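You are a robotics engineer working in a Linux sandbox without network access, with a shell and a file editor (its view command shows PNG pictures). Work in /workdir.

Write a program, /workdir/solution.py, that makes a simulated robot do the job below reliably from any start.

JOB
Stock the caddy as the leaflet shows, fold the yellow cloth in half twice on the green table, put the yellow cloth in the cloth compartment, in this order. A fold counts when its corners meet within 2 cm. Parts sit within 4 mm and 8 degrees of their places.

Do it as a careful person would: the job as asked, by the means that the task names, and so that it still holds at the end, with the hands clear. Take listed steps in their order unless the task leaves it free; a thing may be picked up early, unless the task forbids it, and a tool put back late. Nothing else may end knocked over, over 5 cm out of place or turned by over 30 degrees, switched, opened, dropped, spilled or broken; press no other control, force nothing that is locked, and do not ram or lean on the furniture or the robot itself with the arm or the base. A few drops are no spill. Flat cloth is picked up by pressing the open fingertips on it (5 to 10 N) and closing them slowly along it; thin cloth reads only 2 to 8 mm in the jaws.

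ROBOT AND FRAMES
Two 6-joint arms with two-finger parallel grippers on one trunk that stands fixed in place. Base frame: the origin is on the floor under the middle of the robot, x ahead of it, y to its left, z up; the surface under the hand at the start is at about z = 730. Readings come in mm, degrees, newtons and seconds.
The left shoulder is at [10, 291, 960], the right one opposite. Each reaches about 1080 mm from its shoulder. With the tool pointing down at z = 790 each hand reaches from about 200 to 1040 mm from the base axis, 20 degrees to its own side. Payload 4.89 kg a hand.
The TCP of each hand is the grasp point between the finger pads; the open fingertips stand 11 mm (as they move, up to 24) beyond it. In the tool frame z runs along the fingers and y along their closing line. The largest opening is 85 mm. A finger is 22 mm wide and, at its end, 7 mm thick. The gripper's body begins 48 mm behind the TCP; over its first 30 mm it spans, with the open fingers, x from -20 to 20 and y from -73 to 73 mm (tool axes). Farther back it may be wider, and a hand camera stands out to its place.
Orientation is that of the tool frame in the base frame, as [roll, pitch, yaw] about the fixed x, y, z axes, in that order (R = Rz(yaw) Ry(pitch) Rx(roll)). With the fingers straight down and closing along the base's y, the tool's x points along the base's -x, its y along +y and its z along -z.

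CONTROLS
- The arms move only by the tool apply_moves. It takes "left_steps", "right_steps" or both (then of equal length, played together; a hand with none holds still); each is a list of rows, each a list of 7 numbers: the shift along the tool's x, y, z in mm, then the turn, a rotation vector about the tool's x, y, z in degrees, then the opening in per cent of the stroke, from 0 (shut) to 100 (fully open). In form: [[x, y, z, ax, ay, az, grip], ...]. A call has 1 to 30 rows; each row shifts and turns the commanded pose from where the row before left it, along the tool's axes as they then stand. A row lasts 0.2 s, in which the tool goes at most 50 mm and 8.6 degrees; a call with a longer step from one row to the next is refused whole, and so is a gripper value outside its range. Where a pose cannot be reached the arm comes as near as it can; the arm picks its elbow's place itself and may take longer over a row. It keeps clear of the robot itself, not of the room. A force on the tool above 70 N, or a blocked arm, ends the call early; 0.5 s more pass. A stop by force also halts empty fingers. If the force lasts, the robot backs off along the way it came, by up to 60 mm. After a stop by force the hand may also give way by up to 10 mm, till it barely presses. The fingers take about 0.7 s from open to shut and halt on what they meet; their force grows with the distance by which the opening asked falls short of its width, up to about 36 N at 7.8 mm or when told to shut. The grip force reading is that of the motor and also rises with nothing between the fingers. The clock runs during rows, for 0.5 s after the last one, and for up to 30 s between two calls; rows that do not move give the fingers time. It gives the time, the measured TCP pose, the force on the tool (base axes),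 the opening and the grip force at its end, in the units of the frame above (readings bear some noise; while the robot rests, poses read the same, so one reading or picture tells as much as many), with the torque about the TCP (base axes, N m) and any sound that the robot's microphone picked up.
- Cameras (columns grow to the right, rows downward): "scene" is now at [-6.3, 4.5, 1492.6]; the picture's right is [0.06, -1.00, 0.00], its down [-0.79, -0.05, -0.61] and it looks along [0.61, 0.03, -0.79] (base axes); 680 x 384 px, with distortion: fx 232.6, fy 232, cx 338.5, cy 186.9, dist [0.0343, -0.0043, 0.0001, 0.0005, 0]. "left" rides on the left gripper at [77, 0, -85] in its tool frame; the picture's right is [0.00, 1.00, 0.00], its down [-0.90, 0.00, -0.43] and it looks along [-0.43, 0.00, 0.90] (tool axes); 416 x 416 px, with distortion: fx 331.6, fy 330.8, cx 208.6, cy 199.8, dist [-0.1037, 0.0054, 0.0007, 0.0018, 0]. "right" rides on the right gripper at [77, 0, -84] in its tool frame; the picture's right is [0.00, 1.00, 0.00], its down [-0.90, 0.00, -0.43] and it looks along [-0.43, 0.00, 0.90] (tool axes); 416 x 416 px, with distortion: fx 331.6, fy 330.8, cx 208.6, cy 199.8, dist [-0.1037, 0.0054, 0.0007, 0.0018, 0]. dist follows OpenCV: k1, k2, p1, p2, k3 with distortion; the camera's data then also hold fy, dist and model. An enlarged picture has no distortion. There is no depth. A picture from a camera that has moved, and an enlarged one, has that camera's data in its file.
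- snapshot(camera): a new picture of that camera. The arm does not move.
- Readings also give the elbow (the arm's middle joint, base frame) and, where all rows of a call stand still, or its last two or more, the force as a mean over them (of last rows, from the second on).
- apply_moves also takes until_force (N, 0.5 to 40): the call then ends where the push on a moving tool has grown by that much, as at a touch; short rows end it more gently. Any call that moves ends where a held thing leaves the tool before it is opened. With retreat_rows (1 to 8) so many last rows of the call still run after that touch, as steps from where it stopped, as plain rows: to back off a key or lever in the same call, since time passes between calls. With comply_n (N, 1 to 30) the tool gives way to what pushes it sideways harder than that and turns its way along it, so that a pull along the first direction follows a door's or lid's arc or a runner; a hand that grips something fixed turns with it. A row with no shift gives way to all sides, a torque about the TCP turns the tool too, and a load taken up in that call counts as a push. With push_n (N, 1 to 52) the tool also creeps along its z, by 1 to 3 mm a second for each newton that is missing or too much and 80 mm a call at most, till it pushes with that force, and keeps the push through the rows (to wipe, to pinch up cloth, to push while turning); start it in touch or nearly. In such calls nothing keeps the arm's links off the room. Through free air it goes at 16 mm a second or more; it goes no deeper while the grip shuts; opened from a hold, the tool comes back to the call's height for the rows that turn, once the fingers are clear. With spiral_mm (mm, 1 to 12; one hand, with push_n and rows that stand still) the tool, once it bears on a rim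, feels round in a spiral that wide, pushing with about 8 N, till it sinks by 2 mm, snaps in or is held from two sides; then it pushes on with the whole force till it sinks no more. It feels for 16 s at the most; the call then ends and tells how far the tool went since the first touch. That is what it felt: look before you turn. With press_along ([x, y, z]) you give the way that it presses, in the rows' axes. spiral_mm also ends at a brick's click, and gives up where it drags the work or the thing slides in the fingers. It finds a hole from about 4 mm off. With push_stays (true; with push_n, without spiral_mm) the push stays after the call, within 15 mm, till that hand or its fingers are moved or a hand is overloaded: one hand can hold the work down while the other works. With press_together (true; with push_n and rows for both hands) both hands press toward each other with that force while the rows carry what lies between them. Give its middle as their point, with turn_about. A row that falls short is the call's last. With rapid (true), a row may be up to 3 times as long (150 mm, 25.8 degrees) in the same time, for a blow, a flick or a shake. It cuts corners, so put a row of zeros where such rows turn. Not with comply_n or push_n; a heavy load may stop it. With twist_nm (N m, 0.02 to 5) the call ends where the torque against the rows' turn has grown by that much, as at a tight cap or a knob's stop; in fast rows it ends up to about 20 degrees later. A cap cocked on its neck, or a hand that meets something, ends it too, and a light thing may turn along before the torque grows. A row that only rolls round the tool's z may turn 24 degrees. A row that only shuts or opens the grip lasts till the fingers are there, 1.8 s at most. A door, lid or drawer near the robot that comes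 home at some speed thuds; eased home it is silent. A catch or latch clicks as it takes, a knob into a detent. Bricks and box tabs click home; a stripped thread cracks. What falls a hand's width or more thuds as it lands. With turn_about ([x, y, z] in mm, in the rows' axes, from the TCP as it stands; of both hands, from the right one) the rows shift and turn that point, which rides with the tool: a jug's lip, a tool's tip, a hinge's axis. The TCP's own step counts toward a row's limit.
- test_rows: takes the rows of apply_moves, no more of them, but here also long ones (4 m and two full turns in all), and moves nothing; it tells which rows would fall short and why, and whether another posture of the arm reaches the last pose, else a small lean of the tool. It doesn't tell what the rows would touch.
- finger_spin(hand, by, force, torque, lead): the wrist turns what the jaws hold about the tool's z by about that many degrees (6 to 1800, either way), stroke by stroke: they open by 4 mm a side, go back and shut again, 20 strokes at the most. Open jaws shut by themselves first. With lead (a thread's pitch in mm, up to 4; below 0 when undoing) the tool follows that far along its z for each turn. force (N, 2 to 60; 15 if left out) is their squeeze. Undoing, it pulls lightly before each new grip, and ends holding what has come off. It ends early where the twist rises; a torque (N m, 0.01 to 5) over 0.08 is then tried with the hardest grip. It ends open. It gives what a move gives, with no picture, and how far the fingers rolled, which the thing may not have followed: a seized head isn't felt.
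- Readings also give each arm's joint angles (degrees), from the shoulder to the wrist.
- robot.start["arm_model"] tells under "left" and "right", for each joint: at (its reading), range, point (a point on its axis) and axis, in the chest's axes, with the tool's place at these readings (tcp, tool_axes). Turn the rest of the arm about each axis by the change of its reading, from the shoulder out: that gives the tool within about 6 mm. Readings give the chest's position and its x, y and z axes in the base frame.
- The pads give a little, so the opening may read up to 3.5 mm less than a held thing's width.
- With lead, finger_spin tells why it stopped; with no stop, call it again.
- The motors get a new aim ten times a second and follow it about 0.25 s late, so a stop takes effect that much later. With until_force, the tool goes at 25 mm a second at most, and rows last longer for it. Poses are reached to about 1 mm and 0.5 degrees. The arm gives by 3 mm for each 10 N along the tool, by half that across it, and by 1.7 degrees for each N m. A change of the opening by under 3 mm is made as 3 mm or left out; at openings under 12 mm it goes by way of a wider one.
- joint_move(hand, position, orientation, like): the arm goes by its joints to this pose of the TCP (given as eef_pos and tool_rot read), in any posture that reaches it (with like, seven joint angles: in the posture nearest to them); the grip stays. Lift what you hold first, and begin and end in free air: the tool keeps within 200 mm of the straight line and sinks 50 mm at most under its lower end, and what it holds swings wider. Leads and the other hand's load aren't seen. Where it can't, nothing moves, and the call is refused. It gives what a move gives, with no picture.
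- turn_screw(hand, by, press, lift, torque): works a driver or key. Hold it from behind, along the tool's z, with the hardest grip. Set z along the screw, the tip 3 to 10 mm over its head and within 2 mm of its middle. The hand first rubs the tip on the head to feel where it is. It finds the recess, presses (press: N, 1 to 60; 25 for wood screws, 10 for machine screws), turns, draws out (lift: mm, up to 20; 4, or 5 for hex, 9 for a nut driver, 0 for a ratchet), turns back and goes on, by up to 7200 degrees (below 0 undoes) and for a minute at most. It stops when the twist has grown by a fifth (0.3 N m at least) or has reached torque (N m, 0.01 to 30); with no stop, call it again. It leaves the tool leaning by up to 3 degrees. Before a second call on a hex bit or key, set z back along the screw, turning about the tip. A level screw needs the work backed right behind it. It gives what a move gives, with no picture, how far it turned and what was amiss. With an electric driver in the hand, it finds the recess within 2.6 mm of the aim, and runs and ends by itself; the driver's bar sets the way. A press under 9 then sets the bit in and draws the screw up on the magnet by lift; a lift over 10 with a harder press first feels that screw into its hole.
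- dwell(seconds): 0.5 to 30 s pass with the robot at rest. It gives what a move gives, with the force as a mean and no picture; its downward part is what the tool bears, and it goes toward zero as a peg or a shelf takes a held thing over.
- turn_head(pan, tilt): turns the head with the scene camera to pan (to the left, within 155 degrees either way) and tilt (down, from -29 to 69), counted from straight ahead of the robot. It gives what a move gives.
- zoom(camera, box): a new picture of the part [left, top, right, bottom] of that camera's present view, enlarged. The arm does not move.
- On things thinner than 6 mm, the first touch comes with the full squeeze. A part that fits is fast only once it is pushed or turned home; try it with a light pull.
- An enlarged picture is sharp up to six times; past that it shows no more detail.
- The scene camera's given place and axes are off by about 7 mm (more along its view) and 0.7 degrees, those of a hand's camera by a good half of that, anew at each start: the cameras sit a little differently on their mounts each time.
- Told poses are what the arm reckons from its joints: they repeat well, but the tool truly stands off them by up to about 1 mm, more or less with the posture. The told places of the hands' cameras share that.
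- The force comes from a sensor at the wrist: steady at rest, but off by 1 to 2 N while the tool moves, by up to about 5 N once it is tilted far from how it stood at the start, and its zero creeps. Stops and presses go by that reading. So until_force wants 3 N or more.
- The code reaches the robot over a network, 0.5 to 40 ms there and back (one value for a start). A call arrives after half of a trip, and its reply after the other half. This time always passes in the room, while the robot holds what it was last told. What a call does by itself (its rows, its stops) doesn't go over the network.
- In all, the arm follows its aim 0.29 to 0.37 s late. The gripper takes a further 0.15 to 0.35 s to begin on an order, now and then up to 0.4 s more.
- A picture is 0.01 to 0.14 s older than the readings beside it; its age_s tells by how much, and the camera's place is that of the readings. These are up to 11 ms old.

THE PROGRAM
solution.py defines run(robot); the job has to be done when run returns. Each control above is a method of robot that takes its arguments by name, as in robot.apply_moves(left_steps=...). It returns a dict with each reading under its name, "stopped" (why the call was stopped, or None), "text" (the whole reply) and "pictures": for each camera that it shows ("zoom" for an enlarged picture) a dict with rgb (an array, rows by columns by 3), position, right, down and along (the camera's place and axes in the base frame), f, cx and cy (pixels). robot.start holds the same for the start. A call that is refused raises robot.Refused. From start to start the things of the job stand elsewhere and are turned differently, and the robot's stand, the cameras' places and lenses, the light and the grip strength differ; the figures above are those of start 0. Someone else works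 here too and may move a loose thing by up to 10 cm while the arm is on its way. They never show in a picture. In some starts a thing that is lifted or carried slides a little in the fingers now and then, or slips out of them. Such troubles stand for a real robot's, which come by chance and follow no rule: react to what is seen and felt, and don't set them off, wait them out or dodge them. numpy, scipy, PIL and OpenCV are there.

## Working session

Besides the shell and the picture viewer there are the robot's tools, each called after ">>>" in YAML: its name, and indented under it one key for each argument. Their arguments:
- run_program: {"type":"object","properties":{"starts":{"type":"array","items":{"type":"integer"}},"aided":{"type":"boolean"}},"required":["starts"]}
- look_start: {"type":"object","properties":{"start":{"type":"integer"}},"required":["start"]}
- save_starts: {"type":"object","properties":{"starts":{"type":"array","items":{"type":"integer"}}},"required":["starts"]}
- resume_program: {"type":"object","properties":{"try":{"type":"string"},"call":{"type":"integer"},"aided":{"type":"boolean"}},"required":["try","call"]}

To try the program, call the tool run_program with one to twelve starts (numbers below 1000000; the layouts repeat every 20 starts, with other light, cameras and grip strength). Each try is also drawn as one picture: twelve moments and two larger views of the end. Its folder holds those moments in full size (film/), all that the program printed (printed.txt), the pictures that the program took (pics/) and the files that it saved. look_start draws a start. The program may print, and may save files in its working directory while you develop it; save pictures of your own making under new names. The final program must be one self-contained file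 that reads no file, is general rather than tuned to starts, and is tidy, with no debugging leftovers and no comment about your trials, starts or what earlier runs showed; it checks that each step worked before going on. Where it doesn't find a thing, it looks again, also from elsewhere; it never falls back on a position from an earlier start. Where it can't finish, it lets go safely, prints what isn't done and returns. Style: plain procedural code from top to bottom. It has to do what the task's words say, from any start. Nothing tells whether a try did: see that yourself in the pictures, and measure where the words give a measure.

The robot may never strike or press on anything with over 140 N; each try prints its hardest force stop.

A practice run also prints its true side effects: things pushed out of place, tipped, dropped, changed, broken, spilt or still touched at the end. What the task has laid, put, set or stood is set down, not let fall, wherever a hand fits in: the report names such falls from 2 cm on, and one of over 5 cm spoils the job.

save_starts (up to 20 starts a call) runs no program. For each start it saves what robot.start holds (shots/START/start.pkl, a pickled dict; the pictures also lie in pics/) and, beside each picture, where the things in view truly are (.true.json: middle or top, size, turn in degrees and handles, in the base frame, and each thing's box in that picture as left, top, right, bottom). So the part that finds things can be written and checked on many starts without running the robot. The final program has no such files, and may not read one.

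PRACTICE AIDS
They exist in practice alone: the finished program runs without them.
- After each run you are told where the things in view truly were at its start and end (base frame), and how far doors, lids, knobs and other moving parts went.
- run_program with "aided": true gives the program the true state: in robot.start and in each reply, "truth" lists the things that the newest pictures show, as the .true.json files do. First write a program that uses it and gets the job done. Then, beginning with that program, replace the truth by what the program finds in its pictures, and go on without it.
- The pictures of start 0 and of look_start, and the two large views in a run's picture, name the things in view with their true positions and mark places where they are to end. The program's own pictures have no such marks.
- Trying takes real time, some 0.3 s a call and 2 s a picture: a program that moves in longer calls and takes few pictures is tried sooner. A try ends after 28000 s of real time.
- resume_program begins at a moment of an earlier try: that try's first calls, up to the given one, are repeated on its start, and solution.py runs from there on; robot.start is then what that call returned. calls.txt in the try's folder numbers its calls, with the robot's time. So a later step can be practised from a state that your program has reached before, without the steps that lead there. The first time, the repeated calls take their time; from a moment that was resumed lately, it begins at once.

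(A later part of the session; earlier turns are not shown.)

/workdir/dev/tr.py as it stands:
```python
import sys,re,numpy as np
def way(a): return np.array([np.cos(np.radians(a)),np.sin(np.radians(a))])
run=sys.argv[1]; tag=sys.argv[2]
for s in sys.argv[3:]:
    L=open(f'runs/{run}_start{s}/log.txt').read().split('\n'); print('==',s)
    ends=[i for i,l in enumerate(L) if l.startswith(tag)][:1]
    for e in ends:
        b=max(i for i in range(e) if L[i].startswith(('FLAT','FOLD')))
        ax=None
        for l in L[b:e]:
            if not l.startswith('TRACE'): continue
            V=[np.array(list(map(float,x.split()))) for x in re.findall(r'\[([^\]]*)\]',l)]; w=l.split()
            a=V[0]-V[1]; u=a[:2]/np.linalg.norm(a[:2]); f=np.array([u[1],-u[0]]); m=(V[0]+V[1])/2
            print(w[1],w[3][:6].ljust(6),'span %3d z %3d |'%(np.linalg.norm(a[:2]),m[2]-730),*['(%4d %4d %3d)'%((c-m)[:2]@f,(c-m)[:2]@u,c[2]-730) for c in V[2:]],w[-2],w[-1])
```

```bash
cd /workdir; python3 dev/tr.py 031 FOLD1 0 1 3 4 6 11 13 16 17 19
```

```text
== 0
161 pinch  span 241 z  17 | ( 126 -137   5) (-129 -127  11) (-139  127   2) ( 126  132  10) 43.9 44.5
163 slide_ span 241 z   8 | (  83 -144   2) (-110 -132  11) (-127  129   2) ( 106  127  10) 2.3 2.1
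164 carry_ span 237 z 139 | (  -5 -139  33) ( -18 -132  31) (  -2  128   4) (  14  130  34) 2.3 2.1
165 carry_ span 236 z  12 | ( 104 -140   5) ( 101 -129   1) ( 131  128   1) ( 107  130  15) 2.3 2.1
166 carry_ span 237 z 140 | (   0 -139  32) ( -13 -131  31) (   8  128   3) (  21  130  35) 2.3 2.1
167 carry_ span 237 z  11 | ( 105 -140   6) ( 107 -129   1) ( 134  129   1) ( 107  130  15) 2.3 2.1
168 carry_ span 236 z 140 | (  -3 -139  31) ( -13 -130  30) (  10  128   2) (  22  131  34) 2.3 2.1
169 carry_ span 237 z  11 | ( 106 -140   5) ( 104 -129   1) ( 134  129   1) ( 107  130  14) 2.3 2.1
170 fold   span 236 z 131 | ( 141 -139   5) ( 141 -129   1) ( 170  129   1) ( 143  130  14) 16.4 16.1
== 1
116 pinch  span 241 z  17 | (-133 -135   2) ( 128 -132   1) ( 130  139   1) (-140  125   1) 44.1 44.1
119 slide_ span 239 z   7 | (-116 -138   3) ( 115 -129   1) ( 106  144   1) (-107  134   1) 2.1 2.1
120 carry_ span 236 z 139 | (   1 -135  19) (   3 -124  28) (   4  145  31) (  -1  133  30) 2.1 2.1
121 carry_ span 237 z  11 | ( 112 -134   2) ( 116 -126   1) ( 106  146   5) (  98  139   2) 2.1 2.1
122 carry_ span 237 z 139 | (   5 -135  18) (   7 -124  25) (   8  146  31) (   4  134  34) 2.1 2.1
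123 carry_ span 236 z  11 | ( 115 -135   2) ( 117 -126   1) ( 108  146   3) (  99  140   1) 2.1 2.1
124 carry_ span 236 z 139 | (   5 -136  17) (   6 -123  25) (   6  146  30) (   6  134  34) 2.1 2.1
125 carry_ span 236 z  11 | ( 114 -135   2) ( 116 -126   1) ( 108  146   3) (  98  140   1) 2.1 2.1
126 fold   span 236 z 131 | ( 149 -135   2) ( 152 -126   1) ( 145  145   2) ( 135  139   1) 16.0 16.0
== 3
166 pinch  span 236 z  17 | (-129 -142   3) (  96  -89   1) ( 131  143   1) (-136  128   1) 44.0 44.4
170 slide_ span 236 z   7 | (-112 -142   2) (  81  -90   1) ( 116  146   1) (-121  130   1) 2.0 2.0
171 carry_ span 234 z 139 | (  -5 -140  20) (   1 -118  31) (   6  142  18) (   4  132  18) 2.0 2.0
172 carry_ span 234 z  12 | ( 117 -140   1) ( 114 -110   2) ( 120  141   6) ( 119  133   4) 2.0 2.0
173 carry_ span 234 z 139 | (   0 -140  19) (   5 -118  29) (  15  141  19) (  12  131  19) 2.0 2.0
174 carry_ span 234 z  11 | ( 120 -140   1) ( 113 -103   5) ( 119  143   6) ( 122  133   4) 2.0 2.0
175 carry_ span 234 z 139 | (   8 -139  19) (   9 -114  30) (  22  140  20) (  19  131  19) 2.0 2.0
176 carry_ span 234 z  11 | ( 120 -140   1) ( 115 -112   9) ( 120  140   6) ( 120  134   4) 2.0 2.0
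177 fold   span 234 z 131 | ( 156 -141   1) ( 152 -112   8) ( 156  140   7) ( 157  133   4) 15.9 15.9
== 4
130 pinch  span 239 z  17 | ( 139 -138   3) ( 136  131   1) (-132  135   6) (-133 -137   5) 44.4 44.4
133 slide_ span 239 z   7 | ( 122 -141   2) ( 119  135   1) (-117  134   6) (-115 -139   3) 2.1 2.1
134 carry_ span 236 z 139 | (   6 -143  19) (  -3  131  18) (  -6  134  18) (  -3 -138  16) 2.1 2.1
135 carry_ span 236 z  11 | ( 120 -143   5) ( 121  132   2) ( 119  135   1) ( 123 -139   1) 2.1 2.1
136 carry_ span 237 z 139 | (   4 -141  18) (   3  132  20) (   2  135  18) (  -4 -137  16) 2.1 2.1
137 carry_ span 236 z  11 | ( 121 -142   1) ( 121  133   2) ( 120  136   1) ( 123 -139   1) 2.1 2.1
138 carry_ span 237 z 140 | (   2 -141  18) (   2  131  21) (   1  134  18) (   0 -138  15) 2.1 2.1
139 carry_ span 237 z  11 | ( 122 -142   3) ( 121  133   2) ( 120  136   1) ( 123 -139   1) 2.1 2.1
140 fold   span 236 z 131 | ( 157 -142   2) ( 157  132   2) ( 155  135   1) ( 159 -139   1) 16.1 16.1
== 6
115 pinch  span 239 z  17 | (-134  139   2) ( 137  139   3) ( 133 -129  13) (-134 -136   1) 44.0 44.5
118 slide_ span 240 z   7 | (-118  140   1) ( 122  139   4) ( 119 -130  12) (-116 -136   1) 2.0 2.0
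119 carry_ span 237 z 139 | (  -1  142  19) (   5  137  17) (  17 -131  21) (   2 -134  16) 2.0 2.0
120 carry_ span 237 z  12 | ( 113  143   1) ( 120  139   3) ( 117 -131  15) ( 119 -133   3) 2.0 2.0
121 carry_ span 237 z 139 | (   6  142  19) (  10  137  17) (  17 -132  22) (   2 -135  16) 2.0 2.0
122 carry_ span 237 z  12 | ( 117  142   1) ( 121  138   4) ( 117 -132  14) ( 121 -134   3) 2.0 2.0
123 carry_ span 237 z 139 | (   9  141  19) (  13  136  17) (  18 -133  22) (   4 -135  16) 2.0 2.0
124 carry_ span 236 z  12 | ( 114  143   1) ( 121  138   3) ( 118 -131  15) ( 121 -133   3) 2.0 2.0
125 fold   span 236 z 132 | ( 150  143   1) ( 156  138   3) ( 153 -131  15) ( 157 -133   3) 16.0 16.0
== 11
124 pinch  span 237 z  17 | (-132 -143   1) ( 135 -127   1) ( 135  141   1) (-130  125   1) 43.7 44.4
128 slide_ span 237 z   6 | (-105 -149   1) ( 119 -129   1) ( 119  142   1) (-117  120   1) 1.9 1.9
129 carry_ span 234 z 140 | (   3 -150  32) (  -1 -128  25) (   0  141  18) (   0  117  20) 1.9 1.9
130 carry_ span 234 z  29 | (  91 -149   3) ( 116 -128   1) ( 113  140   1) ( 102  114   9) 1.9 1.9
131 let_go span 234 z  69 | (  90 -150   2) ( 115 -129   1) ( 113  139   1) ( 101  114   9) 42.2 42.2
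== 13
156 pinch  span 242 z  17 | ( 129 -135   1) ( 129  140   1) (-137  135   1) (-111 -123   1) 43.9 44.6
160 slide_ span 243 z   6 | ( 115 -133   1) ( 111  142   1) (-121  138   1) ( -96 -124   1) 8.9 2.0
161 carry_ span 241 z 140 | (  14 -133  23) (   0  141  30) (   0  139  16) (  12 -125  35) 8.9 2.0
162 carry_ span 240 z  12 | ( 118 -130  14) ( 109  143   1) ( 118  139   2) (  96 -122  11) 8.9 2.0
163 carry_ span 240 z 140 | (  14 -134  24) (   4  141  30) (   6  139  16) (  13 -126  34) 8.9 2.0
164 carry_ span 241 z  12 | ( 117 -131  10) ( 108  143   1) ( 122  138   1) (  94 -129   4) 8.9 2.0
165 carry_ span 240 z 139 | (  11 -135  23) (   1  141  30) (   3  139  15) (  11 -127  35) 8.9 2.0
166 carry_ span 240 z  12 | ( 117 -132  14) ( 110  143   1) ( 122  137   1) (  97 -125  11) 8.9 2.0
167 fold   span 241 z 132 | ( 153 -132  14) ( 145  143   1) ( 158  138   1) ( 133 -124  11) 15.5 15.8
== 16
173 pinch  span 235 z  18 | ( 134  140   1) (-126  117  16) (-128 -144   7) ( 131 -125   7) 44.3 44.3
176 slide_ span 236 z   7 | ( 120  141   1) (-110  121  15) (-116 -145   7) ( 117 -127  10) 2.4 1.9
177 carry_ span 232 z 139 | (  -5  138  19) ( -11  121  22) (  -2 -141  17) (  15 -130  25) 2.4 1.9
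178 carry_ span 233 z  11 | ( 119  140   1) ( 107  116   1) ( 121 -143   1) ( 115 -129  14) 2.4 1.9
179 carry_ span 233 z 139 | (  12  138  18) (   3  118  26) (  21 -141  18) (  31 -129  27) 2.4 1.9
180 carry_ span 233 z  11 | ( 120  139   1) ( 107  117   1) ( 121 -143   1) ( 115 -128  14) 2.4 1.9
181 carry_ span 233 z 139 | (  19  139  20) (   8  119  26) (  23 -141  18) (  32 -128  27) 2.4 1.9
182 carry_ span 234 z  11 | ( 121  139   1) ( 108  116   1) ( 121 -144   1) ( 116 -129  14) 2.4 1.9
183 fold   span 233 z 131 | ( 157  138   1) ( 143  116   1) ( 158 -144   1) ( 154 -130  11) 16.5 15.9
== 17
73 pinch  span 241 z  17 | (-134  135   1) (-132 -136   1) ( 140 -135   8) ( 132  136   2) 44.5 44.5
76 slide_ span 242 z   7 | (-120  136   1) (-117 -136   1) ( 123 -137   8) ( 118  134   3) 2.1 2.5
77 carry_ span 238 z 139 | (   0  140  22) (  14 -130  17) (  19 -140  20) (   5  131  18) 2.1 2.5
78 carry_ span 239 z  12 | ( 111  141   2) ( 120 -131   3) ( 122 -138   9) ( 121  133   3) 2.1 2.5
79 carry_ span 238 z 139 | (   2  141  21) (  12 -130  17) (  26 -140  21) (  13  130  19) 2.1 2.5
80 carry_ span 238 z  12 | ( 116  140   2) ( 120 -132   6) ( 122 -139  12) ( 121  132   3) 2.1 2.5
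81 carry_ span 238 z 139 | (   0  141  21) (  14 -130  17) (  30 -140  22) (  11  130  18) 2.1 2.5
82 carry_ span 238 z  11 | ( 114  142   2) ( 120 -132   6) ( 121 -139  12) ( 121  131   3) 2.1 2.5
83 fold   span 237 z 131 | ( 151  141   2) ( 155 -132   6) ( 157 -139  12) ( 158  131   3) 16.0 16.3
== 19
118 pinch  span 239 z  17 | ( 133 -142   2) (-121 -126   1) (-135  143   5) ( 129  125  14) 44.4 44.4
122 slide_ span 240 z   6 | ( 105 -149   1) (-114 -130   1) (-120  142   5) ( 115  121  14) 2.0 2.4
123 carry_ span 237 z 140 | (  21 -149  37) (  16 -127  31) (  -9  140  17) (  16  116  22) 2.0 2.4
124 carry_ span 237 z  12 | ( 106 -149   7) ( 111 -130  15) ( 117  139   3) ( 117  118  18) 2.0 2.4
125 carry_ span 237 z 139 | (  23 -149  36) (  21 -128  31) (   0  139  16) (  24  116  23) 2.0 2.4
126 carry_ span 237 z  12 | ( 107 -149   7) ( 111 -132  14) ( 120  138   4) ( 117  117  18) 2.0 2.4
127 carry_ span 238 z 139 | (  24 -149  36) (  20 -131  28) (   4  139  15) (  26  115  23) 2.0 2.4
128 carry_ span 237 z  12 | ( 107 -149   6) ( 112 -132  14) ( 121  137   4) ( 117  117  18) 2.0 2.4
129 fold   span 237 z 132 | ( 143 -149   6) ( 148 -132  14) ( 156  137   4) ( 153  117  18) 15.9 16.4
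```

```bash
cd /workdir; python3 dev/tr.py 031 FOLD2 0 1 3 4 6 11 13 16 17 19
```

```text
== 0
173 pinch  span  92 z  14 | ( 134   55   5) ( 124   54   1) (-134   73   1) (-134   45  14) 68.1 68.4
175 slide_ span  92 z   9 | ( 107   56   5) ( 104   52   1) (-106   64   1) (-101   34  15) 3.6 3.6
176 carry_ span  90 z 128 | (  18   60  19) (   7   54  14) (  -3   70  18) ( -22   39  23) 3.1 3.1
177 carry_ span  89 z  11 | ( 109   63   7) ( 108   52   1) ( 103   77   1) ( 103   49   0) 3.1 3.1
178 carry_ span  89 z 128 | (  22   61  19) (   9   53  13) (   0   72  18) ( -18   40  20) 3.1 3.1
179 carry_ span  90 z  11 | ( 110   62   5) ( 110   49   1) ( 104   77   2) ( 101   45   1) 3.1 3.1
180 carry_ span  90 z 128 | (  18   62  18) (   6   53  12) (  -2   73  17) ( -14   39  21) 3.1 3.1
181 carry_ span  90 z  11 | ( 110   63   6) ( 110   50   1) ( 105   77   1) ( 102   45   0) 3.1 3.1
182 fold   span  89 z 131 | ( 159   63   6) ( 159   50   1) ( 154   77   1) ( 151   45   0) 16.4 16.1
== 1
129 pinch  span  80 z  14 | ( 142   56   2) ( 133   59   1) (-138   64   2) (-132   54   1) 68.0 68.0
132 slide_ span  84 z   9 | (  99   73   1) (  86   75   1) (-106   58   1) (-109   44   4) 2.7 3.6
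133 carry_ span  80 z 127 | (  12   65  11) (  12   59  23) (  -6   58  22) ( -16   38  11) 2.7 3.6
134 carry_ span  81 z  12 | ( 113   66   1) ( 107   63   2) (  92   56   1) ( 108   29   0) 2.7 3.6
135 carry_ span  80 z 127 | (  19   64   9) (  16   57  23) (  -3   60  23) (   1   37   9) 2.7 3.6
136 carry_ span  80 z  12 | ( 114   67   1) ( 106   59   3) (  94   60   1) ( 112   32   1) 2.7 4.0
137 carry_ span  81 z 127 | (   8   64   7) (   7   54  23) (  -5   60  23) (  -8   38   9) 2.7 3.6
138 carry_ span  80 z  13 | ( 115   67   1) ( 105   59   3) (  93   61   1) ( 111   35   0) 2.7 3.6
139 fold   span  80 z 131 | ( 163   66   1) ( 153   58   3) ( 141   61   1) ( 159   34   0) 15.5 15.5
== 3
180 pinch  span  86 z  15 | ( 139   66   1) ( 110   62   8) (-142   63   7) (-135   64   4) 68.0 68.4
183 slide_ span  88 z   8 | ( 118   64   1) (  87   51   9) (-110   66   4) (-113   63   6) 2.4 3.2
184 carry_ span  85 z 128 | (  15   64   6) (  15   52  44) (  -7   73  20) ( -11   56   4) 2.4 3.2
185 carry_ span  85 z  12 | ( 119   66   1) (  86   48  10) (  98   79   4) ( 119   60   1) 2.4 3.2
186 carry_ span  85 z 128 | (  21   64   6) (  15   49  45) (   1   75  20) (  -8   55   5) 2.4 3.2
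187 carry_ span  84 z  12 | ( 119   66   1) (  80   28   4) (  98   78   4) ( 121   58   1) 2.4 3.2
188 carry_ span  85 z 128 | (  11   64   4) (  13   37  43) (   0   73  18) ( -10   55   5) 2.4 3.2
189 carry_ span  85 z  12 | ( 119   66   1) (  78   28   4) ( 100   77   4) ( 108   47   0) 2.4 3.2
190 fold   span  85 z 132 | ( 167   66   1) ( 123   29   3) ( 149   77   4) ( 157   47   0) 16.4 16.4
== 4
143 pinch  span  88 z  14 | ( 141   66   2) (-134   64   2) (-136   62   1) ( 138   67   1) 68.2 67.9
149 slide_ span  91 z   8 | ( 110   66   2) ( -90   77   2) ( -90   83   1) ( 110   69   1) 3.1 2.8
150 carry_ span  90 z 123 | (   8   64   9) (  -5   59  29) (  -4   79  27) (  -1   63   8) 3.1 2.8
151 carry_ span  88 z  11 | ( 109   71   1) (  49   53   9) (  82   83   3) ( 108   73   1) 3.1 2.8
152 carry_ span  89 z 127 | (  10   73  18) (  -4   61  47) (  -5   87  35) (   5   72  16) 3.1 2.8
153 carry_ span  88 z  11 | ( 110   73   1) (  73   42   6) (  89   83   3) ( 109   75   1) 3.1 2.8
154 carry_ span  90 z 127 | (  10   73  19) (   2   49  48) (  -5   87  35) (   8   74  18) 3.1 2.8
155 carry_ span  88 z  11 | ( 110   72   1) (  53   51   5) (  88   86   4) ( 108   74   1) 3.1 2.8
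156 fold   span  88 z 131 | ( 161   72   1) ( 102   50   5) ( 138   85   4) ( 160   74   1) 16.1 15.7
== 6
128 pinch  span  86 z  15 | (-140   63   1) (-135   69   3) ( 134   62  15) ( 136   66   3) 68.0 68.0
131 slide_ span  88 z   9 | (-120   61   1) (-110   65   4) ( 101   65  15) ( 117   61   2) 2.8 3.2
132 carry_ span  86 z 127 | (  -6   63   1) ( -14   70  18) (  21   72  26) (   9   60   2) 2.8 3.2
133 carry_ span  84 z  12 | ( 121   64   6) ( 101   75   1) ( 101   72  16) ( 122   60   9) 2.8 3.2
134 carry_ span  85 z 127 | (  15   64   3) (   0   69  17) (  26   71  27) (  19   59   3) 2.8 3.2
135 carry_ span  85 z  12 | ( 123   63   3) ( 102   74   1) ( 100   73  16) ( 121   61   7) 2.8 3.2
136 carry_ span  85 z 127 | (  -3   62   1) (  -5   70  16) (  20   71  25) (   3   58   2) 2.8 3.2
137 carry_ span  85 z  12 | ( 123   65   5) ( 102   75   1) ( 101   72  16) ( 123   59   8) 2.8 3.2
138 fold   span  84 z 131 | ( 169   67   5) ( 149   77   1) ( 147   73  18) ( 169   61   8) 15.5 16.0
== 11
134 pinch  span  85 z  15 | ( 148   42   2) ( 127   67   1) (-141   69   1) (-116   57   9) 68.5 68.5
137 slide_ span  90 z   9 | ( 110   52   1) (  84   68   1) (-109   73   1) ( -84   61   8) 3.7 3.0
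138 carry_ span  86 z 127 | (   4   41   9) (   7   59  34) (  -9   74  18) (  -9   66  35) 3.7 3.0
139 carry_ span  87 z  17 | ( 109   60   4) (  86   65  10) (  89   87   1) (  82   74   3) 3.7 3.0
140 carry_ span  85 z 127 | (  15   44   9) (  15   59  36) (   4   71  17) (   5   66  34) 3.7 2.2
141 carry_ span  86 z  16 | ( 109   59   2) (  87   68   8) (  91   87   2) (  80   78   3) 3.7 3.0
142 carry_ span  87 z 127 | (  19   45  10) (  16   58  36) (  10   71  17) (   9   66  33) 3.7 2.2
143 carry_ span  87 z  17 | ( 109   61   2) (  86   64   7) (  93   83   1) (  84   75   3) 3.7 2.2
144 fold   span  89 z  24 | ( 105   82   4) (  82   80   7) (  85  101   1) (  78   92   3) 16.3 15.5
== 13
170 pinch  span  87 z  15 | ( 137   62  14) (-139   64   1) (-133   77   1) ( 129   42  11) 68.0 68.3
175 slide_ span  89 z   7 | ( 108   61  12) (-108   64   2) (-109   74   1) ( 104   40  12) 3.3 3.3
176 carry_ span  86 z 128 | (  23   63  19) (  -2   69  23) (   8   89  29) (  21   36  14) 3.3 3.3
177 carry_ span  86 z  12 | ( 109   64  12) (  87   86   2) (  94   90   2) ( 107   42  15) 3.3 3.3
178 carry_ span  85 z 128 | (  27   65  20) (   9   69  25) (  10   89  29) (  27   40  15) 3.3 3.3
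179 carry_ span  86 z  12 | ( 109   66  12) (  98   81   1) (  96   89   1) ( 103   41  14) 3.3 3.3
180 carry_ span  85 z 128 | (  21   65  18) (   2   72  22) (   0   88  27) (  21   38  14) 3.3 3.3
181 carry_ span  85 z  12 | ( 110   65  12) (  89   87   2) (  96   90   2) ( 103   41  14) 3.3 3.3
182 fold   span  86 z 131 | ( 157   63  12) ( 138   86   1) ( 145   89   2) ( 153   40  14) 15.8 15.8
== 16
186 pinch  span  85 z  14 | (-138   64   1) (-115   51   1) ( 144   66   1) ( 130   62  11) 68.3 68.0
189 slide_ span  87 z   9 | (-108   60   4) ( -92   47   1) ( 129   62   2) ( 105   63   7) 2.7 5.1
190 carry_ span  85 z 128 | (  -8   64  20) (   2   54  29) ( -10   71   2) (  24   66  25) 2.7 2.7
191 carry_ span  85 z  12 | (  99   70   3) (  94   51   7) ( 138   64   1) ( 105   65  19) 2.7 3.2
192 carry_ span  84 z 128 | (  -7   66  20) (   0   53  29) (   9   65   1) (  19   69  24) 2.7 2.7
193 carry_ span  85 z  12 | ( 103   67   3) (  91   49   9) ( 140   59   2) ( 105   65  24) 2.7 2.7
194 carry_ span  84 z 128 | (  -4   65  19) (   2   55  28) ( -23   64   1) (  20   67  23) 2.4 2.7
195 carry_ span  85 z  12 | ( 102   70   3) (  95   51   6) ( 141   61   1) ( 106   67  18) 2.4 2.7
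196 fold   span  84 z 132 | ( 149   71   3) ( 143   52   6) ( 188   62   1) ( 153   68  18) 16.5 15.9
== 17
86 pinch  span  88 z  14 | (-139   62   2) ( 134   64   6) ( 141   66  12) (-129   68   3) 68.4 68.4
90 slide_ span  90 z   8 | (-117   58   2) ( 110   66   4) ( 113   67  10) (-106   63   3) 10.8 4.8
91 carry_ span  87 z 128 | (  -4   45   1) (  12   72  22) (  21   76  22) (  -3   56  18) 9.1 2.9
92 carry_ span  88 z  13 | ( 121   54   1) (  99   77   5) ( 106   78  12) (  99   68   1) 3.2 2.9
93 carry_ span  87 z 128 | (  -8   51   3) (  17   73  25) (  23   77  24) ( -12   60  21) 3.2 2.9
94 carry_ span  88 z  13 | ( 119   56   1) (  99   77   5) ( 106   77  12) ( 100   66   1) 3.2 2.9
95 carry_ span  87 z 128 | (   0   50   2) (  17   72  25) (  24   77  23) (  -3   60  19) 3.2 2.9
96 carry_ span  88 z  12 | ( 118   58   1) ( 100   76   6) ( 108   76  12) (  99   69   1) 3.2 2.9
97 fold   span  87 z 132 | ( 165   59   1) ( 148   77   6) ( 155   77  12) ( 146   69   1) 16.0 15.6
== 19
132 pinch  span  88 z  15 | ( 142   63   6) ( 124   67  14) (-144   65   4) (-124   62  18) 68.0 68.0
135 slide_ span  89 z   8 | ( 111   66  11) ( 106   69  11) (-132   47   2) (-101   54  17) 2.8 2.8
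136 carry_ span  87 z 128 | (  18   71  19) (  14   63  20) ( -35   44   1) ( -28   58  28) 2.8 2.8
137 carry_ span  87 z  12 | ( 107   74  14) ( 106   72  13) ( 132   45   1) ( 100   67   1) 2.8 2.8
138 carry_ span  88 z 128 | (  21   73  20) (  18   64  18) ( -20   49   1) ( -20   62  23) 2.8 2.8
139 carry_ span  86 z  12 | ( 105   79  15) ( 105   73  14) ( 105   51   1) ( 100   66   1) 2.8 2.8
140 carry_ span  87 z 128 | (  20   74  19) (  15   64  16) ( -20   43   1) ( -20   61  20) 2.8 2.8
141 carry_ span  86 z  12 | ( 107   76  15) ( 107   72  14) ( 130   48   1) (  95   70   1) 2.8 2.8
142 fold   span  86 z 132 | ( 154   74  15) ( 154   70  14) ( 178   47   1) ( 143   70   1) 15.9 15.9
```

```bash
cd /workdir; ls -lt dev | head -70; ls runs | sed 's/_.*//' | sort | uniq -c | tr '\n' ' '; cat src/a_head.py src/b_move.py
```

```text
total 269364
-rw-r--r-- 1 agent agent      2464 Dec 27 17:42 r_flat.py
-rw-r--r-- 1 agent agent      2012 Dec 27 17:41 t8.py
-rw-r--r-- 1 agent agent     27174 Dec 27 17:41 f_cloth_030.py
-rw-r--r-- 1 agent agent      1266 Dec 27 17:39 t17.py
-rw-r--r-- 1 agent agent       908 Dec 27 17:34 t16.py
-rw-r--r-- 1 agent agent       856 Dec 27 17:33 tr.py
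-rw-r--r-- 1 agent agent       944 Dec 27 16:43 t15.py
-rw-r--r-- 1 agent agent      2158 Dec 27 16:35 t10.py
-rw-r--r-- 1 agent agent      2887 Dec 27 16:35 hooks.py
-rw-r--r-- 1 agent agent      1722 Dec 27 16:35 chooks.py
-rw-r--r-- 1 agent agent       482 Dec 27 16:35 ed.py
-rw-r--r-- 1 agent agent     26957 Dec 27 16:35 f_cloth_029.py
-rw-r--r-- 1 agent agent      1528 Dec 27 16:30 t14.py
-rw-r--r-- 1 agent agent       989 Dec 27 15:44 t13.py
-rw-r--r-- 1 agent agent      1914 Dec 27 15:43 mock.py
-rw-r--r-- 1 agent agent     24915 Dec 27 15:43 f_cloth_028.py
-rw-r--r-- 1 agent agent       949 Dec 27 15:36 t12.py
-rw-r--r-- 1 agent agent      1166 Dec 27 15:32 t11.py
-rw-r--r-- 1 agent agent     21550 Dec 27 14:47 f_cloth_025.py
-rw-r--r-- 1 agent agent      1047 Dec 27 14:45 t9.py
-rw-r--r-- 1 agent agent      3763 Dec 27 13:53 two.py
-rw-r--r-- 1 agent agent       554 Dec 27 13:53 r_fold.py
-rw-r--r-- 1 agent agent     22533 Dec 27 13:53 res.py
-rw-r--r-- 1 agent agent      1059 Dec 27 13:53 mkres.py
-rw-r--r-- 1 agent agent      1275 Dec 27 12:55 tcl.py
-rw-r--r-- 1 agent agent       706 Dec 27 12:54 t7.py
-rw-r--r-- 1 agent agent       588 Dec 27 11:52 th.py
-rw-r--r-- 1 agent agent       613 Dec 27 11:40 t6.py
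-rw-r--r-- 1 agent agent      1845 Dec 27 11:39 tfind.py
-rw-r--r-- 1 agent agent       939 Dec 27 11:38 peg.py
-rw-r--r-- 1 agent agent      2775 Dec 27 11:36 fitprof.py
-rw-r--r-- 1 agent agent      1445 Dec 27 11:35 prof.py
-rw-r--r-- 1 agent agent      1894 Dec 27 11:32 cadfit.pkl
-rw-r--r-- 1 agent agent      3719 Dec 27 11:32 cadfit.py
-rw-r--r-- 1 agent agent       366 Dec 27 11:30 geo.py
-rw-r--r-- 1 agent agent       691 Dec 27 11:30 load.py
-rw-r--r-- 1 agent agent      1576 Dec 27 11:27 c1.py
-rw-r--r-- 1 agent agent      1536 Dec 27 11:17 m8.py
-rw-r--r-- 1 agent agent      3615 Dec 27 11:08 m7.py
-rw-r--r-- 1 agent agent      3628 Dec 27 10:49 m6.py
-rw-r--r-- 1 agent agent      1245 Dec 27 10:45 m5.py
-rw-r--r-- 1 agent agent       741 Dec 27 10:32 mock2.py
-rw-r--r-- 1 agent agent     11108 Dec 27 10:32 lib4.py
-rw-r--r-- 1 agent agent      5245 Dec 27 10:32 m4.py
-rw-r--r-- 1 agent agent      2618 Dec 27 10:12 m3.py
-rw-r--r-- 1 agent agent      2105 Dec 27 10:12 m0.py
-rw-r--r-- 1 agent agent      1657 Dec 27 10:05 m2.py
-rw-r--r-- 1 agent agent      1162 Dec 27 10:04 t5.py
-rw-r--r-- 1 agent agent       734 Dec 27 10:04 arm.py
-rw-r--r-- 1 agent agent      1270 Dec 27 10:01 p1.py
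-rw-r--r-- 1 agent agent      1834 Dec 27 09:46 m1.py
-rw-r--r-- 1 agent agent       786 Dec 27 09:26 t4.py
-rw-r--r-- 1 agent agent      8401 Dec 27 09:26 flat4.py
-rw-r--r-- 1 agent agent      1525 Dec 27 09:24 sc2.py
-rw-r--r-- 1 agent agent 137768349 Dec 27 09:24 pairs.pkl
-rw-r--r-- 1 agent agent      2022 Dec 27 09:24 sc.py
-rw-r--r-- 1 agent agent     41040 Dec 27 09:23 layouts.pkl
-rw-r--r-- 1 agent agent 137572290 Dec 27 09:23 sil.pkl
-rw-r--r-- 1 agent agent       792 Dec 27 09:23 mkset.py
-rw-r--r-- 1 agent agent      3096 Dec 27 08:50 e6.py
-rw-r--r-- 1 agent agent      3954 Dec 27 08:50 flat3.py
-rw-r--r-- 1 agent agent      9376 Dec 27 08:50 lib3.py
-rw-r--r-- 1 agent agent       714 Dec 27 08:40 e5.py
-rw-r--r-- 1 agent agent      2459 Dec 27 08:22 e4.py
-rw-r--r-- 1 agent agent      2864 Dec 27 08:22 flat2.py
-rw-r--r-- 1 agent agent      8620 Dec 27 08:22 lib2.py
-rw-r--r-- 1 agent agent       816 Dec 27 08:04 e3.py
-rw-r--r-- 1 agent agent      6918 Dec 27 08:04 lib1.py
-rw-r--r-- 1 agent agent      2946 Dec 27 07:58 e2.py
      1 002       1 003       3 004       1 005       8 006       1 007      10 008       8 009       1 010       1 011       1 012       1 013       1 014       1 015       1 016       1 017       1 018       1 019      12 020       2 021      10 022       6 023       6 024      12 025       1 026       1 027      12 028      12 029      12 030      12 031 """Stock the caddy, fold the yellow cloth in half twice and lay it in the cloth compartment.

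Lengths are in mm and angles in degrees. A pose is a position and a rotation matrix in the base frame.
"""
from functools import cache

import cv2
import numpy as np
from scipy.ndimage import map_coordinates
from scipy.optimize import least_squares
from scipy.spatial.transform import Rotation

TABLE = 730.0
UP = np.array([0.0, 0.0, 1.0])
HANDS = ('left', 'right')
SIDE = {'left': 1, 'right': -1}
CAMERA = np.array([77.0, 0.0, -85.0])
PARKED = {'left': (430, 480, 1050), 'right': (400, -640, 1050)}

# The parts, in the leaflet's order. shape: convex pieces from the foot up, each a colour and (height, radius) pairs.
# place: the holder's middle and the height of its rim, in the caddy's frame. rim: the rim's radius.
# hold: the fingertips' height on the part. width: what the jaws close on.
PARTS = {
    'dusting brush': dict(
        shape=[('brown', [(0, 12.4), (35, 12.4), (39, 10.5)]), (None, [(39, 9.8), (49, 9.8)]),
               ('dark', [(49, 9.8), (70.5, 13), (74.5, 9.7)])],
        place=(-54.1, -59.6, 27.8), rim=15.2, hold=26, width=26),
    'screen cleaner': dict(
        shape=[('blue', [(0, 15), (54, 15), (62, 13), (68, 9)]), ('white', [(65, 10), (87.5, 10), (88.5, 9)])],
        place=(-54.1, 0.2, 27.8), rim=17.7, hold=36, width=30),
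    'contact spray can': dict(
        shape=[('red', [(0, 17.5), (63, 17.5)]), (None, [(63, 17.5), (74, 15.8)]),
               ('red', [(73, 15.8), (93, 15.8), (95, 14.3)])],
        place=(-54.1, 60.0, 27.8), rim=20.1, hold=46, width=35),
    'fuse pack': dict(
        shape=[('yellow', [(0, 1), (29, 1)])],
        place=(-116.7, -2.8, 17.6), rim=0, hold=15, width=22),
    'tape roll': dict(
        shape=[('orange', [(0, 26), (18.4, 26)])],
        place=(-117.0, 54.5, 23.0), rim=0, hold=6, width=52),
    'heat paste': dict(
        shape=[('grey', [(0, 14), (36, 14)]), ('white', [(36, 14), (37, 14)])],
        place=(-130.8, -44.6, 19.7), rim=16.5, hold=18, width=28),
    'solder dispenser': dict(
        shape=[('green', [(0, 9.7), (51, 9.7)]), ('dark', [(51, 10.3), (59, 10.3), (61, 7)])],
        place=(-100.0, -70.2, 23.8), rim=12.5, hold=32, width=21),
}
JAW_ROOM = 11.0
FUSE_HALF = (24.7, 10.7)
CADDY_HALF = (155.0, 93.0)
CADDY_FLOOR = 6.0
COMPARTMENT = np.array([66.0, 0.0, CADDY_FLOOR])
CLOTH = 274.0

# Ranges of greenness, warmth and lightness (see tones).
COLOURS = {
    'table': ((0.11, 0.30), (-0.12, 0.12), (-1.5, 0.9)),
    'grey': ((-0.08, 0.09), (0.02, 0.38), (-1.5, 1.5)),
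    'red': ((-1.0, -0.11), (0.25, 2.5), (-2.0, 1.5)),
    'orange': ((-0.14, 0.16), (0.5, 2.5), (-1.2, 1.5)),
    'yellow': ((0.15, 1.0), (0.45, 2.5), (-1.3, 1.5)),
    'brown': ((-0.03, 0.18), (0.42, 1.05), (-1.3, 0.15)),
    'blue': ((-0.1, 0.25), (-2.0, -0.25), (-2.0, 1.0)),
    'green': ((0.27, 1.0), (-0.3, 0.25), (-1.8, -0.1)),
    'white': ((-0.07, 0.10), (0.08, 0.38), (-0.2, 1.5)),
    'dark': ((-0.08, 0.11), (0.0, 0.40), (-2.2, -0.2)),
}

S = {}  # the robot, its last readings and what is known of the table


# ---------------------------------------------------------------- geometry

def norm(v):
    return float(np.linalg.norm(v))


def unit(v):
    return np.asarray(v, float) / (norm(v) + 1e-12)


def heading(v):
    return float(np.degrees(np.arctan2(v[1], v[0])))


def way(angle):
    return np.array([np.cos(np.radians(angle)), np.sin(np.radians(angle))])


def wrap(angle, period=360):
    return (angle + period / 2) % period - period / 2


def flat(xy, z=0.0):
    return np.array([xy[0], xy[1], z], float)


def turn(vector):
    return Rotation.from_rotvec(np.radians(vector)).as_matrix()


def spin(angle):
    return turn([0, 0, angle])


def down(yaw=0.0, lean=0.0):
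    """Fingers down with the camera behind them; yaw and lean turn and tip them ahead."""
    return spin(yaw) @ np.diag([-1.0, 1.0, -1.0]) @ turn([0, -lean, 0])


def tipped(direction, angle):
    """The rotation that leans downward fingers toward a level direction."""
    d = unit(direction)
    return turn(angle * np.array([d[1], -d[0], 0]))


def grid(half, step):
    """Level shifts on a square grid."""
    ticks = np.arange(-half, half + step / 2, step)
    return np.stack(np.meshgrid(ticks, ticks, [0.0], indexing='ij'), -1).reshape(-1, 3)


# ---------------------------------------------------------------- the arms

def shoulder(hand):
    return np.array([60.0, 420.0 * SIDE[hand], 960.0])


def wrist(hand, p, R):
    """The wrist's middle seen from the shoulder, the normal of the arm's plane and the axis that bends the wrist."""
    centre = p - 242 * R[:, 2] - shoulder(hand)
    swing = heading(centre) + SIDE[hand] * np.degrees(np.arcsin(min(1.0, 134 / norm(centre[:2]))))
    normal = flat(way(swing + 90))
    return centre, normal, unit(np.cross(R[:, 2], normal))


def stretch_and_roll(hand, p, R):
    """How far the arm has to stretch for a pose, and the angle of its last joint."""
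    centre, normal, axis = wrist(hand, p, R)
    span = centre - 100 * axis
    roll = np.degrees(np.arctan2(-R[:, 0] @ np.cross(axis, R[:, 2]), -R[:, 0] @ axis))
    return norm(span - normal * (span @ normal)), SIDE[hand] * roll


def reachable(hand, p, R):
    stretch, roll = stretch_and_roll(hand, p, R)
    return stretch < 803 and abs(roll) < 160


def arm_line(hand, p, R):
    """Points along the arm from the elbow to the gripper's body."""
    centre, normal, axis = wrist(hand, p, R)
    bend = centre - 100 * axis
    forearm = bend + SIDE[hand] * 127 * normal
    span = forearm - normal * (forearm @ normal)
    length = min(norm(span), 816)
    along = (length ** 2 + 425 ** 2 - 392 ** 2) / (2 * length)
    elbow = along * unit(span) + np.sqrt(max(0, 425 ** 2 - along ** 2)) * np.cross(unit(span), normal)
    joints = [elbow, forearm, bend, centre, centre + 142 * R[:, 2]]
    return shoulder(hand) + np.vstack([np.linspace(a, b, 8) for a, b in zip(joints, joints[1:])])


def lines_apart(one, other):
    """Whether the two arms, given by their lines, have room beside each other."""
    return np.linalg.norm(one[:, None] - other, axis=2).min() > 135


def finger_length(opening):
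    """How far the fingertips stand beyond the TCP."""
    return np.sqrt(57.15 ** 2 - (opening / 2 - 4.9) ** 2) - 32.9


@cache
def hand_points(opening):
    """Points all over the fingers, the gripper, the camera and the wrist, in the tool frame."""
    tip, jaw = finger_length(opening), opening / 2
    boxes = [((-11, 11), (jaw, jaw + 8), (tip - 20, tip)), ((-11, 11), (jaw, jaw + 14), (tip - 40, tip - 20)),
             ((-14, 14), (jaw, jaw + 28), (-48, tip - 40)), ((-20, 20), (0, max(jaw + 31, 62)), (-78, -48)),
             ((-38, 38), (0, 50), (-150, -78)), ((50, 102), (0, 23), (-115, -74)), ((-45, 45), (0, 45), (-290, -150))]
    half = np.vstack([np.stack(np.meshgrid(*[np.linspace(a, b, int((b - a) / 14) + 2) for a, b in box]), -1).reshape(-1, 3)
                      for box in boxes])
    return np.vstack([half, half * [1, -1, 1]])


def box_gap(local, half):
    beyond = abs(local) - half
    return (np.linalg.norm(np.maximum(beyond, 0), axis=1) + np.minimum(beyond.max(1), 0)).min()


def clearance(points, but=None):
    """The least distance from the points to the caddy, the leaflet and the parts."""
    foot, angle = S['leaflet']
    gaps = [box_gap((points - in_caddy([0, 0, 12])) @ spin(S['caddy'][2]), (*CADDY_HALF, 12)),
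            box_gap((points - foot) @ spin(angle) @ turn([0, 20, 0]) - [70, 0, 141], (76, 216, 147))]
    for name, pose in S['parts'].items():
        if name != but:
            local = (points - middle(name, pose)) @ pose[1]
            if name == 'fuse pack':
                gaps.append(box_gap(local, (*FUSE_HALF, height(name) / 2)))
            else:
                gaps.append(box_gap(np.c_[np.hypot(local[:, 0], local[:, 1]), local[:, 2]], (radius(name), height(name) / 2)))
    return min(gaps)


def call(control, **arguments):
    reply = getattr(S['robot'], control)(**arguments)
    if 'left_eef_pos' in reply:
        S['reply'] = reply
    return reply


def width(hand):
    return S['reply'][hand + '_width']


def force(hand):
    return np.array(S['reply'][hand + '_ft_force'], float)


def measured(hand):
    angles = S['reply'][hand + '_tool_rot']
    return np.array(S['reply'][hand + '_eef_pos'], float), Rotation.from_euler('xyz', angles, degrees=True).as_matrix()


def move(ways, step=45, wait=0, **options):
    """Move hands together along straight lines. ways gives each hand's stations (position, rotation, opening),
    where None or nothing keeps a value. Tells whether the move ran to its end."""
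    aims = {hand: S['aim'][hand] for hand in ways}
    rows = {hand: [] for hand in ways}
    for stations in zip(*ways.values()):
        legs, count = {}, 1
        for hand, station in zip(ways, stations):
            p, R, opening = (*station, None, None)[:3]
            p0, R0 = aims[hand]
            aims[hand] = (p0 if p is None else np.array(p, float), R0 if R is None else R)
            if opening is not None:
                S['grip'][hand] = float(np.clip(opening / 0.85, 0, 100))
            legs[hand] = (R0, aims[hand][0] - p0, Rotation.from_matrix(R0.T @ aims[hand][1]).as_rotvec(degrees=True))
            count = max(count, int(np.ceil(norm(legs[hand][1]) / step)), int(np.ceil(norm(legs[hand][2]) / 8)))
        for hand, (R0, shift, rotation) in legs.items():
            rows[hand] += [[*(shift @ R0 @ turn(rotation * i / count) / count).tolist(), *(rotation / count).tolist(),
                            S['grip'][hand]] for i in range(count)]
    for hand in ways:
        rows[hand] += [[0, 0, 0, 0, 0, 0, S['grip'][hand]]] * wait
    for first in range(0, len(rows[hand]), 30):
        steps = {hand + '_steps': rows[hand][first:first + 30] for hand in ways}
        if call('apply_moves', **steps, **options)['stopped']:
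            break
    misses = {hand: norm(measured(hand)[0] - aims[hand][0]) for hand in ways}
    for hand in ways:
        exact = not S['reply']['stopped'] and 'push_n' not in options and misses[hand] < 8
        S['aim'][hand] = aims[hand] if exact else measured(hand)
    return not S['reply']['stopped'] and max(misses.values()) < 25


def go(hand, p=None, R=None, opening=None, **options):
    return move({hand: [(p, R, opening)]}, **options)


def shifted(hand, shift):
    return S['aim'][hand][0] + shift


def lifted(hand, z):
    """The hand's position, raised to a height over the table if it is lower."""
    return shifted(hand, UP * max(0.0, TABLE + z - S['aim'][hand][0][2]))


def route(hand, start, goal):
    """Stations from one pose to another that turn the last joint through its middle, not against its stop."""
    first, last = (stretch_and_roll(hand, *pose)[1] for pose in (start, goal))
    if abs(last - first) < 140:
        return [goal]
    return [((start[0] + goal[0]) / 2, goal[1] @ spin(SIDE[hand] * (last - first) / 2)), goal]


def along_route(stations):
    """Poses on the way through the stations."""
    for (p0, R0), (p1, R1) in zip(stations, stations[1:]):
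        rotation = Rotation.from_matrix(R0.T @ R1).as_rotvec(degrees=True)
        for share in np.linspace(0, 1, int(norm(p1 - p0) / 25 + norm(rotation) / 20) + 2):
            yield p0 + share * (p1 - p0), R0 @ turn(share * rotation)


def ways_apart(ways):
    """Whether both arms have room beside each other as they go through their stations together."""
    for share in np.arange(0.25, len(ways['left']), 0.25):
        lines = []
        for hand in HANDS:
            (p0, R0), (p1, R1) = (station[:2] for station in ([S['aim'][hand]] + ways[hand])[int(share):int(share) + 2])
            rotation = Rotation.from_matrix(R0.T @ R1).as_rotvec(degrees=True)
            lines.append(arm_line(hand, p0 + share % 1 * (p1 - p0), R0 @ turn(share % 1 * rotation)))
        if not lines_apart(*lines):
            return False
    return True


def travel(hand, p, R, opening=None, then=()):
    """Take an empty hand to a pose over the things on the table, and on through further stations."""
    points = hand_points(85)
    for z in (150, 220, 290, 360):
        first = (lifted(hand, z), S['aim'][hand][1])
        stations = [first] + route(hand, first, (p + UP * max(0, TABLE + z - p[2]), R))
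        if 'leaflet' not in S or min(clearance(q + points @ A.T) for q, A in along_route(stations)) > 8:
            break
    stations = [first] + [(q, A, opening) for q, A in stations[1:] + [(p, R)]]
    return move({hand: stations + list(then)}, wait=1)


def park(hand):
    travel(hand, np.array(PARKED[hand], float), down())


def view(point, R, distance):
    """The pose from which a hand's camera sees a point a little above the picture's middle."""
    return point - R @ (CAMERA + distance * np.array([-0.27, 0, 0.963])), R


def snapshot(hand):
    return remounted(call('snapshot', camera=hand)['pictures'][hand], S['mount'][hand])


def head_picture(point=None, size=0):
    """The head's whole picture, or an enlarged one that spans about this size around a point."""
    if point is None:
        pic = S['wide'] = call('snapshot', camera='scene')['pictures']['scene']
    else:
        wide = S['wide']
        u, v = project(wide, point - S['head shift'])
        half = size / 2 * wide['f'] / ((point - wide['position']) @ wide['along'])
        box = np.clip([u - 1.77 * half, v - half, u + 1.77 * half, v + half], 0, wide['rgb'].shape[1::-1] * 2)
        pic = call('zoom', camera='scene', box=[int(edge) for edge in box])['pictures']['zoom']
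    return dict(pic, position=pic['position'] + S['head shift'])
```

```bash
cd /workdir; ls runs/031_start4 runs/031_start4/pics | head -80; python3 dev/tr.py 031 STOW 0 1 4 6 17; cat pick.py
```

```text
runs/031_start4:
calls.txt
film
film.png
log.txt
looks.pkl
pics
printed.txt
solution.py
top01_run.png
top02_spread.png
top03_spread.png
top04_spread.png
top05_spread.png
top06_spread.png
top07_spread.png
top08_spread.png
top09_spread.png
top10_spread.png
top11_run.png
top12_run.png
top13_run.png
top14_run.png
top15_run.png

runs/031_start4/pics:
000_left.json
000_left.png
000_right.json
000_right.png
000_scene.json
000_scene.png
002_scene.json
002_scene.png
003_zoom.json
003_zoom.png
005_left.json
005_left.png
008_left.json
008_left.png
010_left.json
010_left.png
014_right.json
014_right.png
017_right.json
017_right.png
019_right.json
019_right.png
022_scene.json
022_scene.png
023_zoom.json
023_zoom.png
024_zoom.json
024_zoom.png
029_scene.json
029_scene.png
031_left.json
031_left.png
042_left.json
042_left.png
045_left.json
045_left.png
063_left.json
063_left.png
079_left.json
079_left.png
095_left.json
095_left.png
111_left.json
111_left.png
126_left.json
126_left.png
143_left.json
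143_left.png
159_left.json
159_left.png
174_left.json
174_left.png
193_left.json
193_left.png
== 0
196 pinch  span  90 z  21 | ( 125   49   4) ( 143    7   1) ( 133   53   3) ( 115   31   0) 32.0 32.0
201 slide_ span  90 z  10 | ( 118   40   3) ( 127   -1   1) ( 127   47   2) ( 107   26   0) 1.6 3.1
202 carry_ span  88 z 159 | (  47   36  36) (  24   -3  25) (  20   27  15) ( -10   21  31) 1.6 3.1
203 carry_ span  87 z  14 | ( 120   38   7) ( 131  -19  23) ( 122   29   7) (  90   18   6) 1.6 3.1
204 shift_ span  88 z 128 | ( 121   40   7) ( 132  -17  23) ( 122   30   7) (  90   20   6) 21.6 22.1
== 1
164 pinch  span  96 z  20 | ( 136   45   1) ( 114   38   5) (  94   74   2) ( 130   35   1) 44.1 44.1
168 slide_ span  98 z  10 | ( 121   48   2) ( 101   43   4) (  78   78   3) ( 116   37   1) 4.0 4.0
169 carry_ span  93 z 146 | (  14   56  24) (  12   50  46) (  28   72  68) (   2   51  25) 4.0 4.0
170 carry_ span  94 z  16 | ( 112   53   8) (  95   52   9) (  57   87  10) ( 107   48   6) 4.0 4.8
171 shift_ span  94 z 128 | ( 112   55   8) (  95   53   9) (  56   88  10) ( 106   50   7) 22.1 21.6
== 4
181 pinch  span  84 z  21 | ( 116   50   1) (  36   43   3) (  96   83   5) ( 109   53   1) 44.1 44.4
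186 slide_ span  86 z   9 | (  96   52   1) (  23   44   2) (  83   82   6) (  95   52   1) 3.5 3.5
187 carry_ span  85 z 147 | (   9   59  53) (   6   38  85) ( -13   77  57) (   7   58  52) 3.5 3.5
188 carry_ span  84 z  15 | (  69   59   7) (  11   41   7) (  50   81   8) (  69   58  10) 3.8 3.5
189 shift_ span  84 z 128 | (  73   58   7) (  10   41   8) (  51   81   7) (  70   59   7) 22.0 22.4
== 6
163 pinch  span  89 z  22 | ( 170   -9   1) ( 123   59   1) (  97   78  15) ( 170  -14   1) 31.5 31.5
167 slide_ span  88 z  10 | ( 155  -11   1) ( 112   60   1) (  86   73  16) ( 155  -16   1) 2.0 2.0
168 carry_ span  86 z 159 | ( -14    9   7) ( -18   69  38) (  15   85  68) (   0    0   7) 2.0 2.0
169 carry_ span  86 z  14 | ( 108    8   7) (  77   68   7) (  62   78  25) ( 121   -8   7) 2.0 2.0
170 shift_ span  86 z 128 | ( 107    8   7) (  77   68   7) (  62   80  23) ( 121   -8   7) 22.0 22.0
== 17
122 pinch  span  84 z  20 | ( 136   62   1) ( 108   62   8) (  98   74  13) ( 119   69   2) 44.1 44.5
127 slide_ span  84 z  10 | ( 116   67   1) (  88   66   7) (  74   80   9) (  98   73   1) 4.0 3.2
128 carry_ span  79 z 150 | (   9   66  29) (  37   61  64) (  29   83  96) (   9   73  44) 4.0 3.2
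129 carry_ span  80 z  16 | ( 118   72   7) (  92   61  13) (  72   81  14) ( 101   76   7) 4.4 3.6
130 shift_ span  80 z 128 | ( 117   74   7) (  92   64  13) (  74   84  15) ( 100   78   7) 22.4 21.7
import sys,glob,cv2,numpy as np
run=sys.argv[1]; H=int(sys.argv[2]); C=int(sys.argv[3]); ims=[]
for a in sys.argv[4:]:
    s,ks=a.split(':')
    for k in ks.split(','):
        f=glob.glob(f'runs/{run}_start{s}/top{int(k):02d}*.png')[0]; im=cv2.imread(f)[40:420,40:420]; im=cv2.resize(im,(H,H),interpolation=cv2.INTER_AREA); cv2.putText(im,s+' '+k,(2,14),0,.55,(255,255,255),2); ims.append(im)
rows=[np.hstack(ims[i:i+C]) for i in range(0,len(ims),C)]; W=max(r.shape[1] for r in rows)
cv2.imwrite('pics/m.png',np.vstack([np.pad(r,((0,0),(0,W-r.shape[1]),(0,0))) for r in rows]))
```

```bash
cd /workdir; python3 pick.py 031 400 4 4:10,11,12,13 17:4,5,6,7 6:8,9,10,11; ls runs/031_start17/top* runs/031_start6/top*
```

```text
runs/031_start17/top01_run.png
runs/031_start17/top02_spread.png
runs/031_start17/top03_spread.png
runs/031_start17/top04_spread.png
runs/031_start17/top05_spread.png
runs/031_start17/top06_run.png
runs/031_start17/top07_run.png
runs/031_start17/top08_run.png
runs/031_start17/top09_run.png
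runs/031_start17/top10_run.png
runs/031_start6/top01_run.png
runs/031_start6/top02_spread.png
runs/031_start6/top03_spread.png
runs/031_start6/top04_spread.png
runs/031_start6/top05_spread.png
runs/031_start6/top06_spread.png
runs/031_start6/top07_spread.png
runs/031_start6/top08_spread.png
runs/031_start6/top09_spread.png
runs/031_start6/top10_spread.png
runs/031_start6/top11_run.png
runs/031_start6/top12_run.png
runs/031_start6/top13_run.png
runs/031_start6/top14_run.png
runs/031_start6/top15_run.png
```

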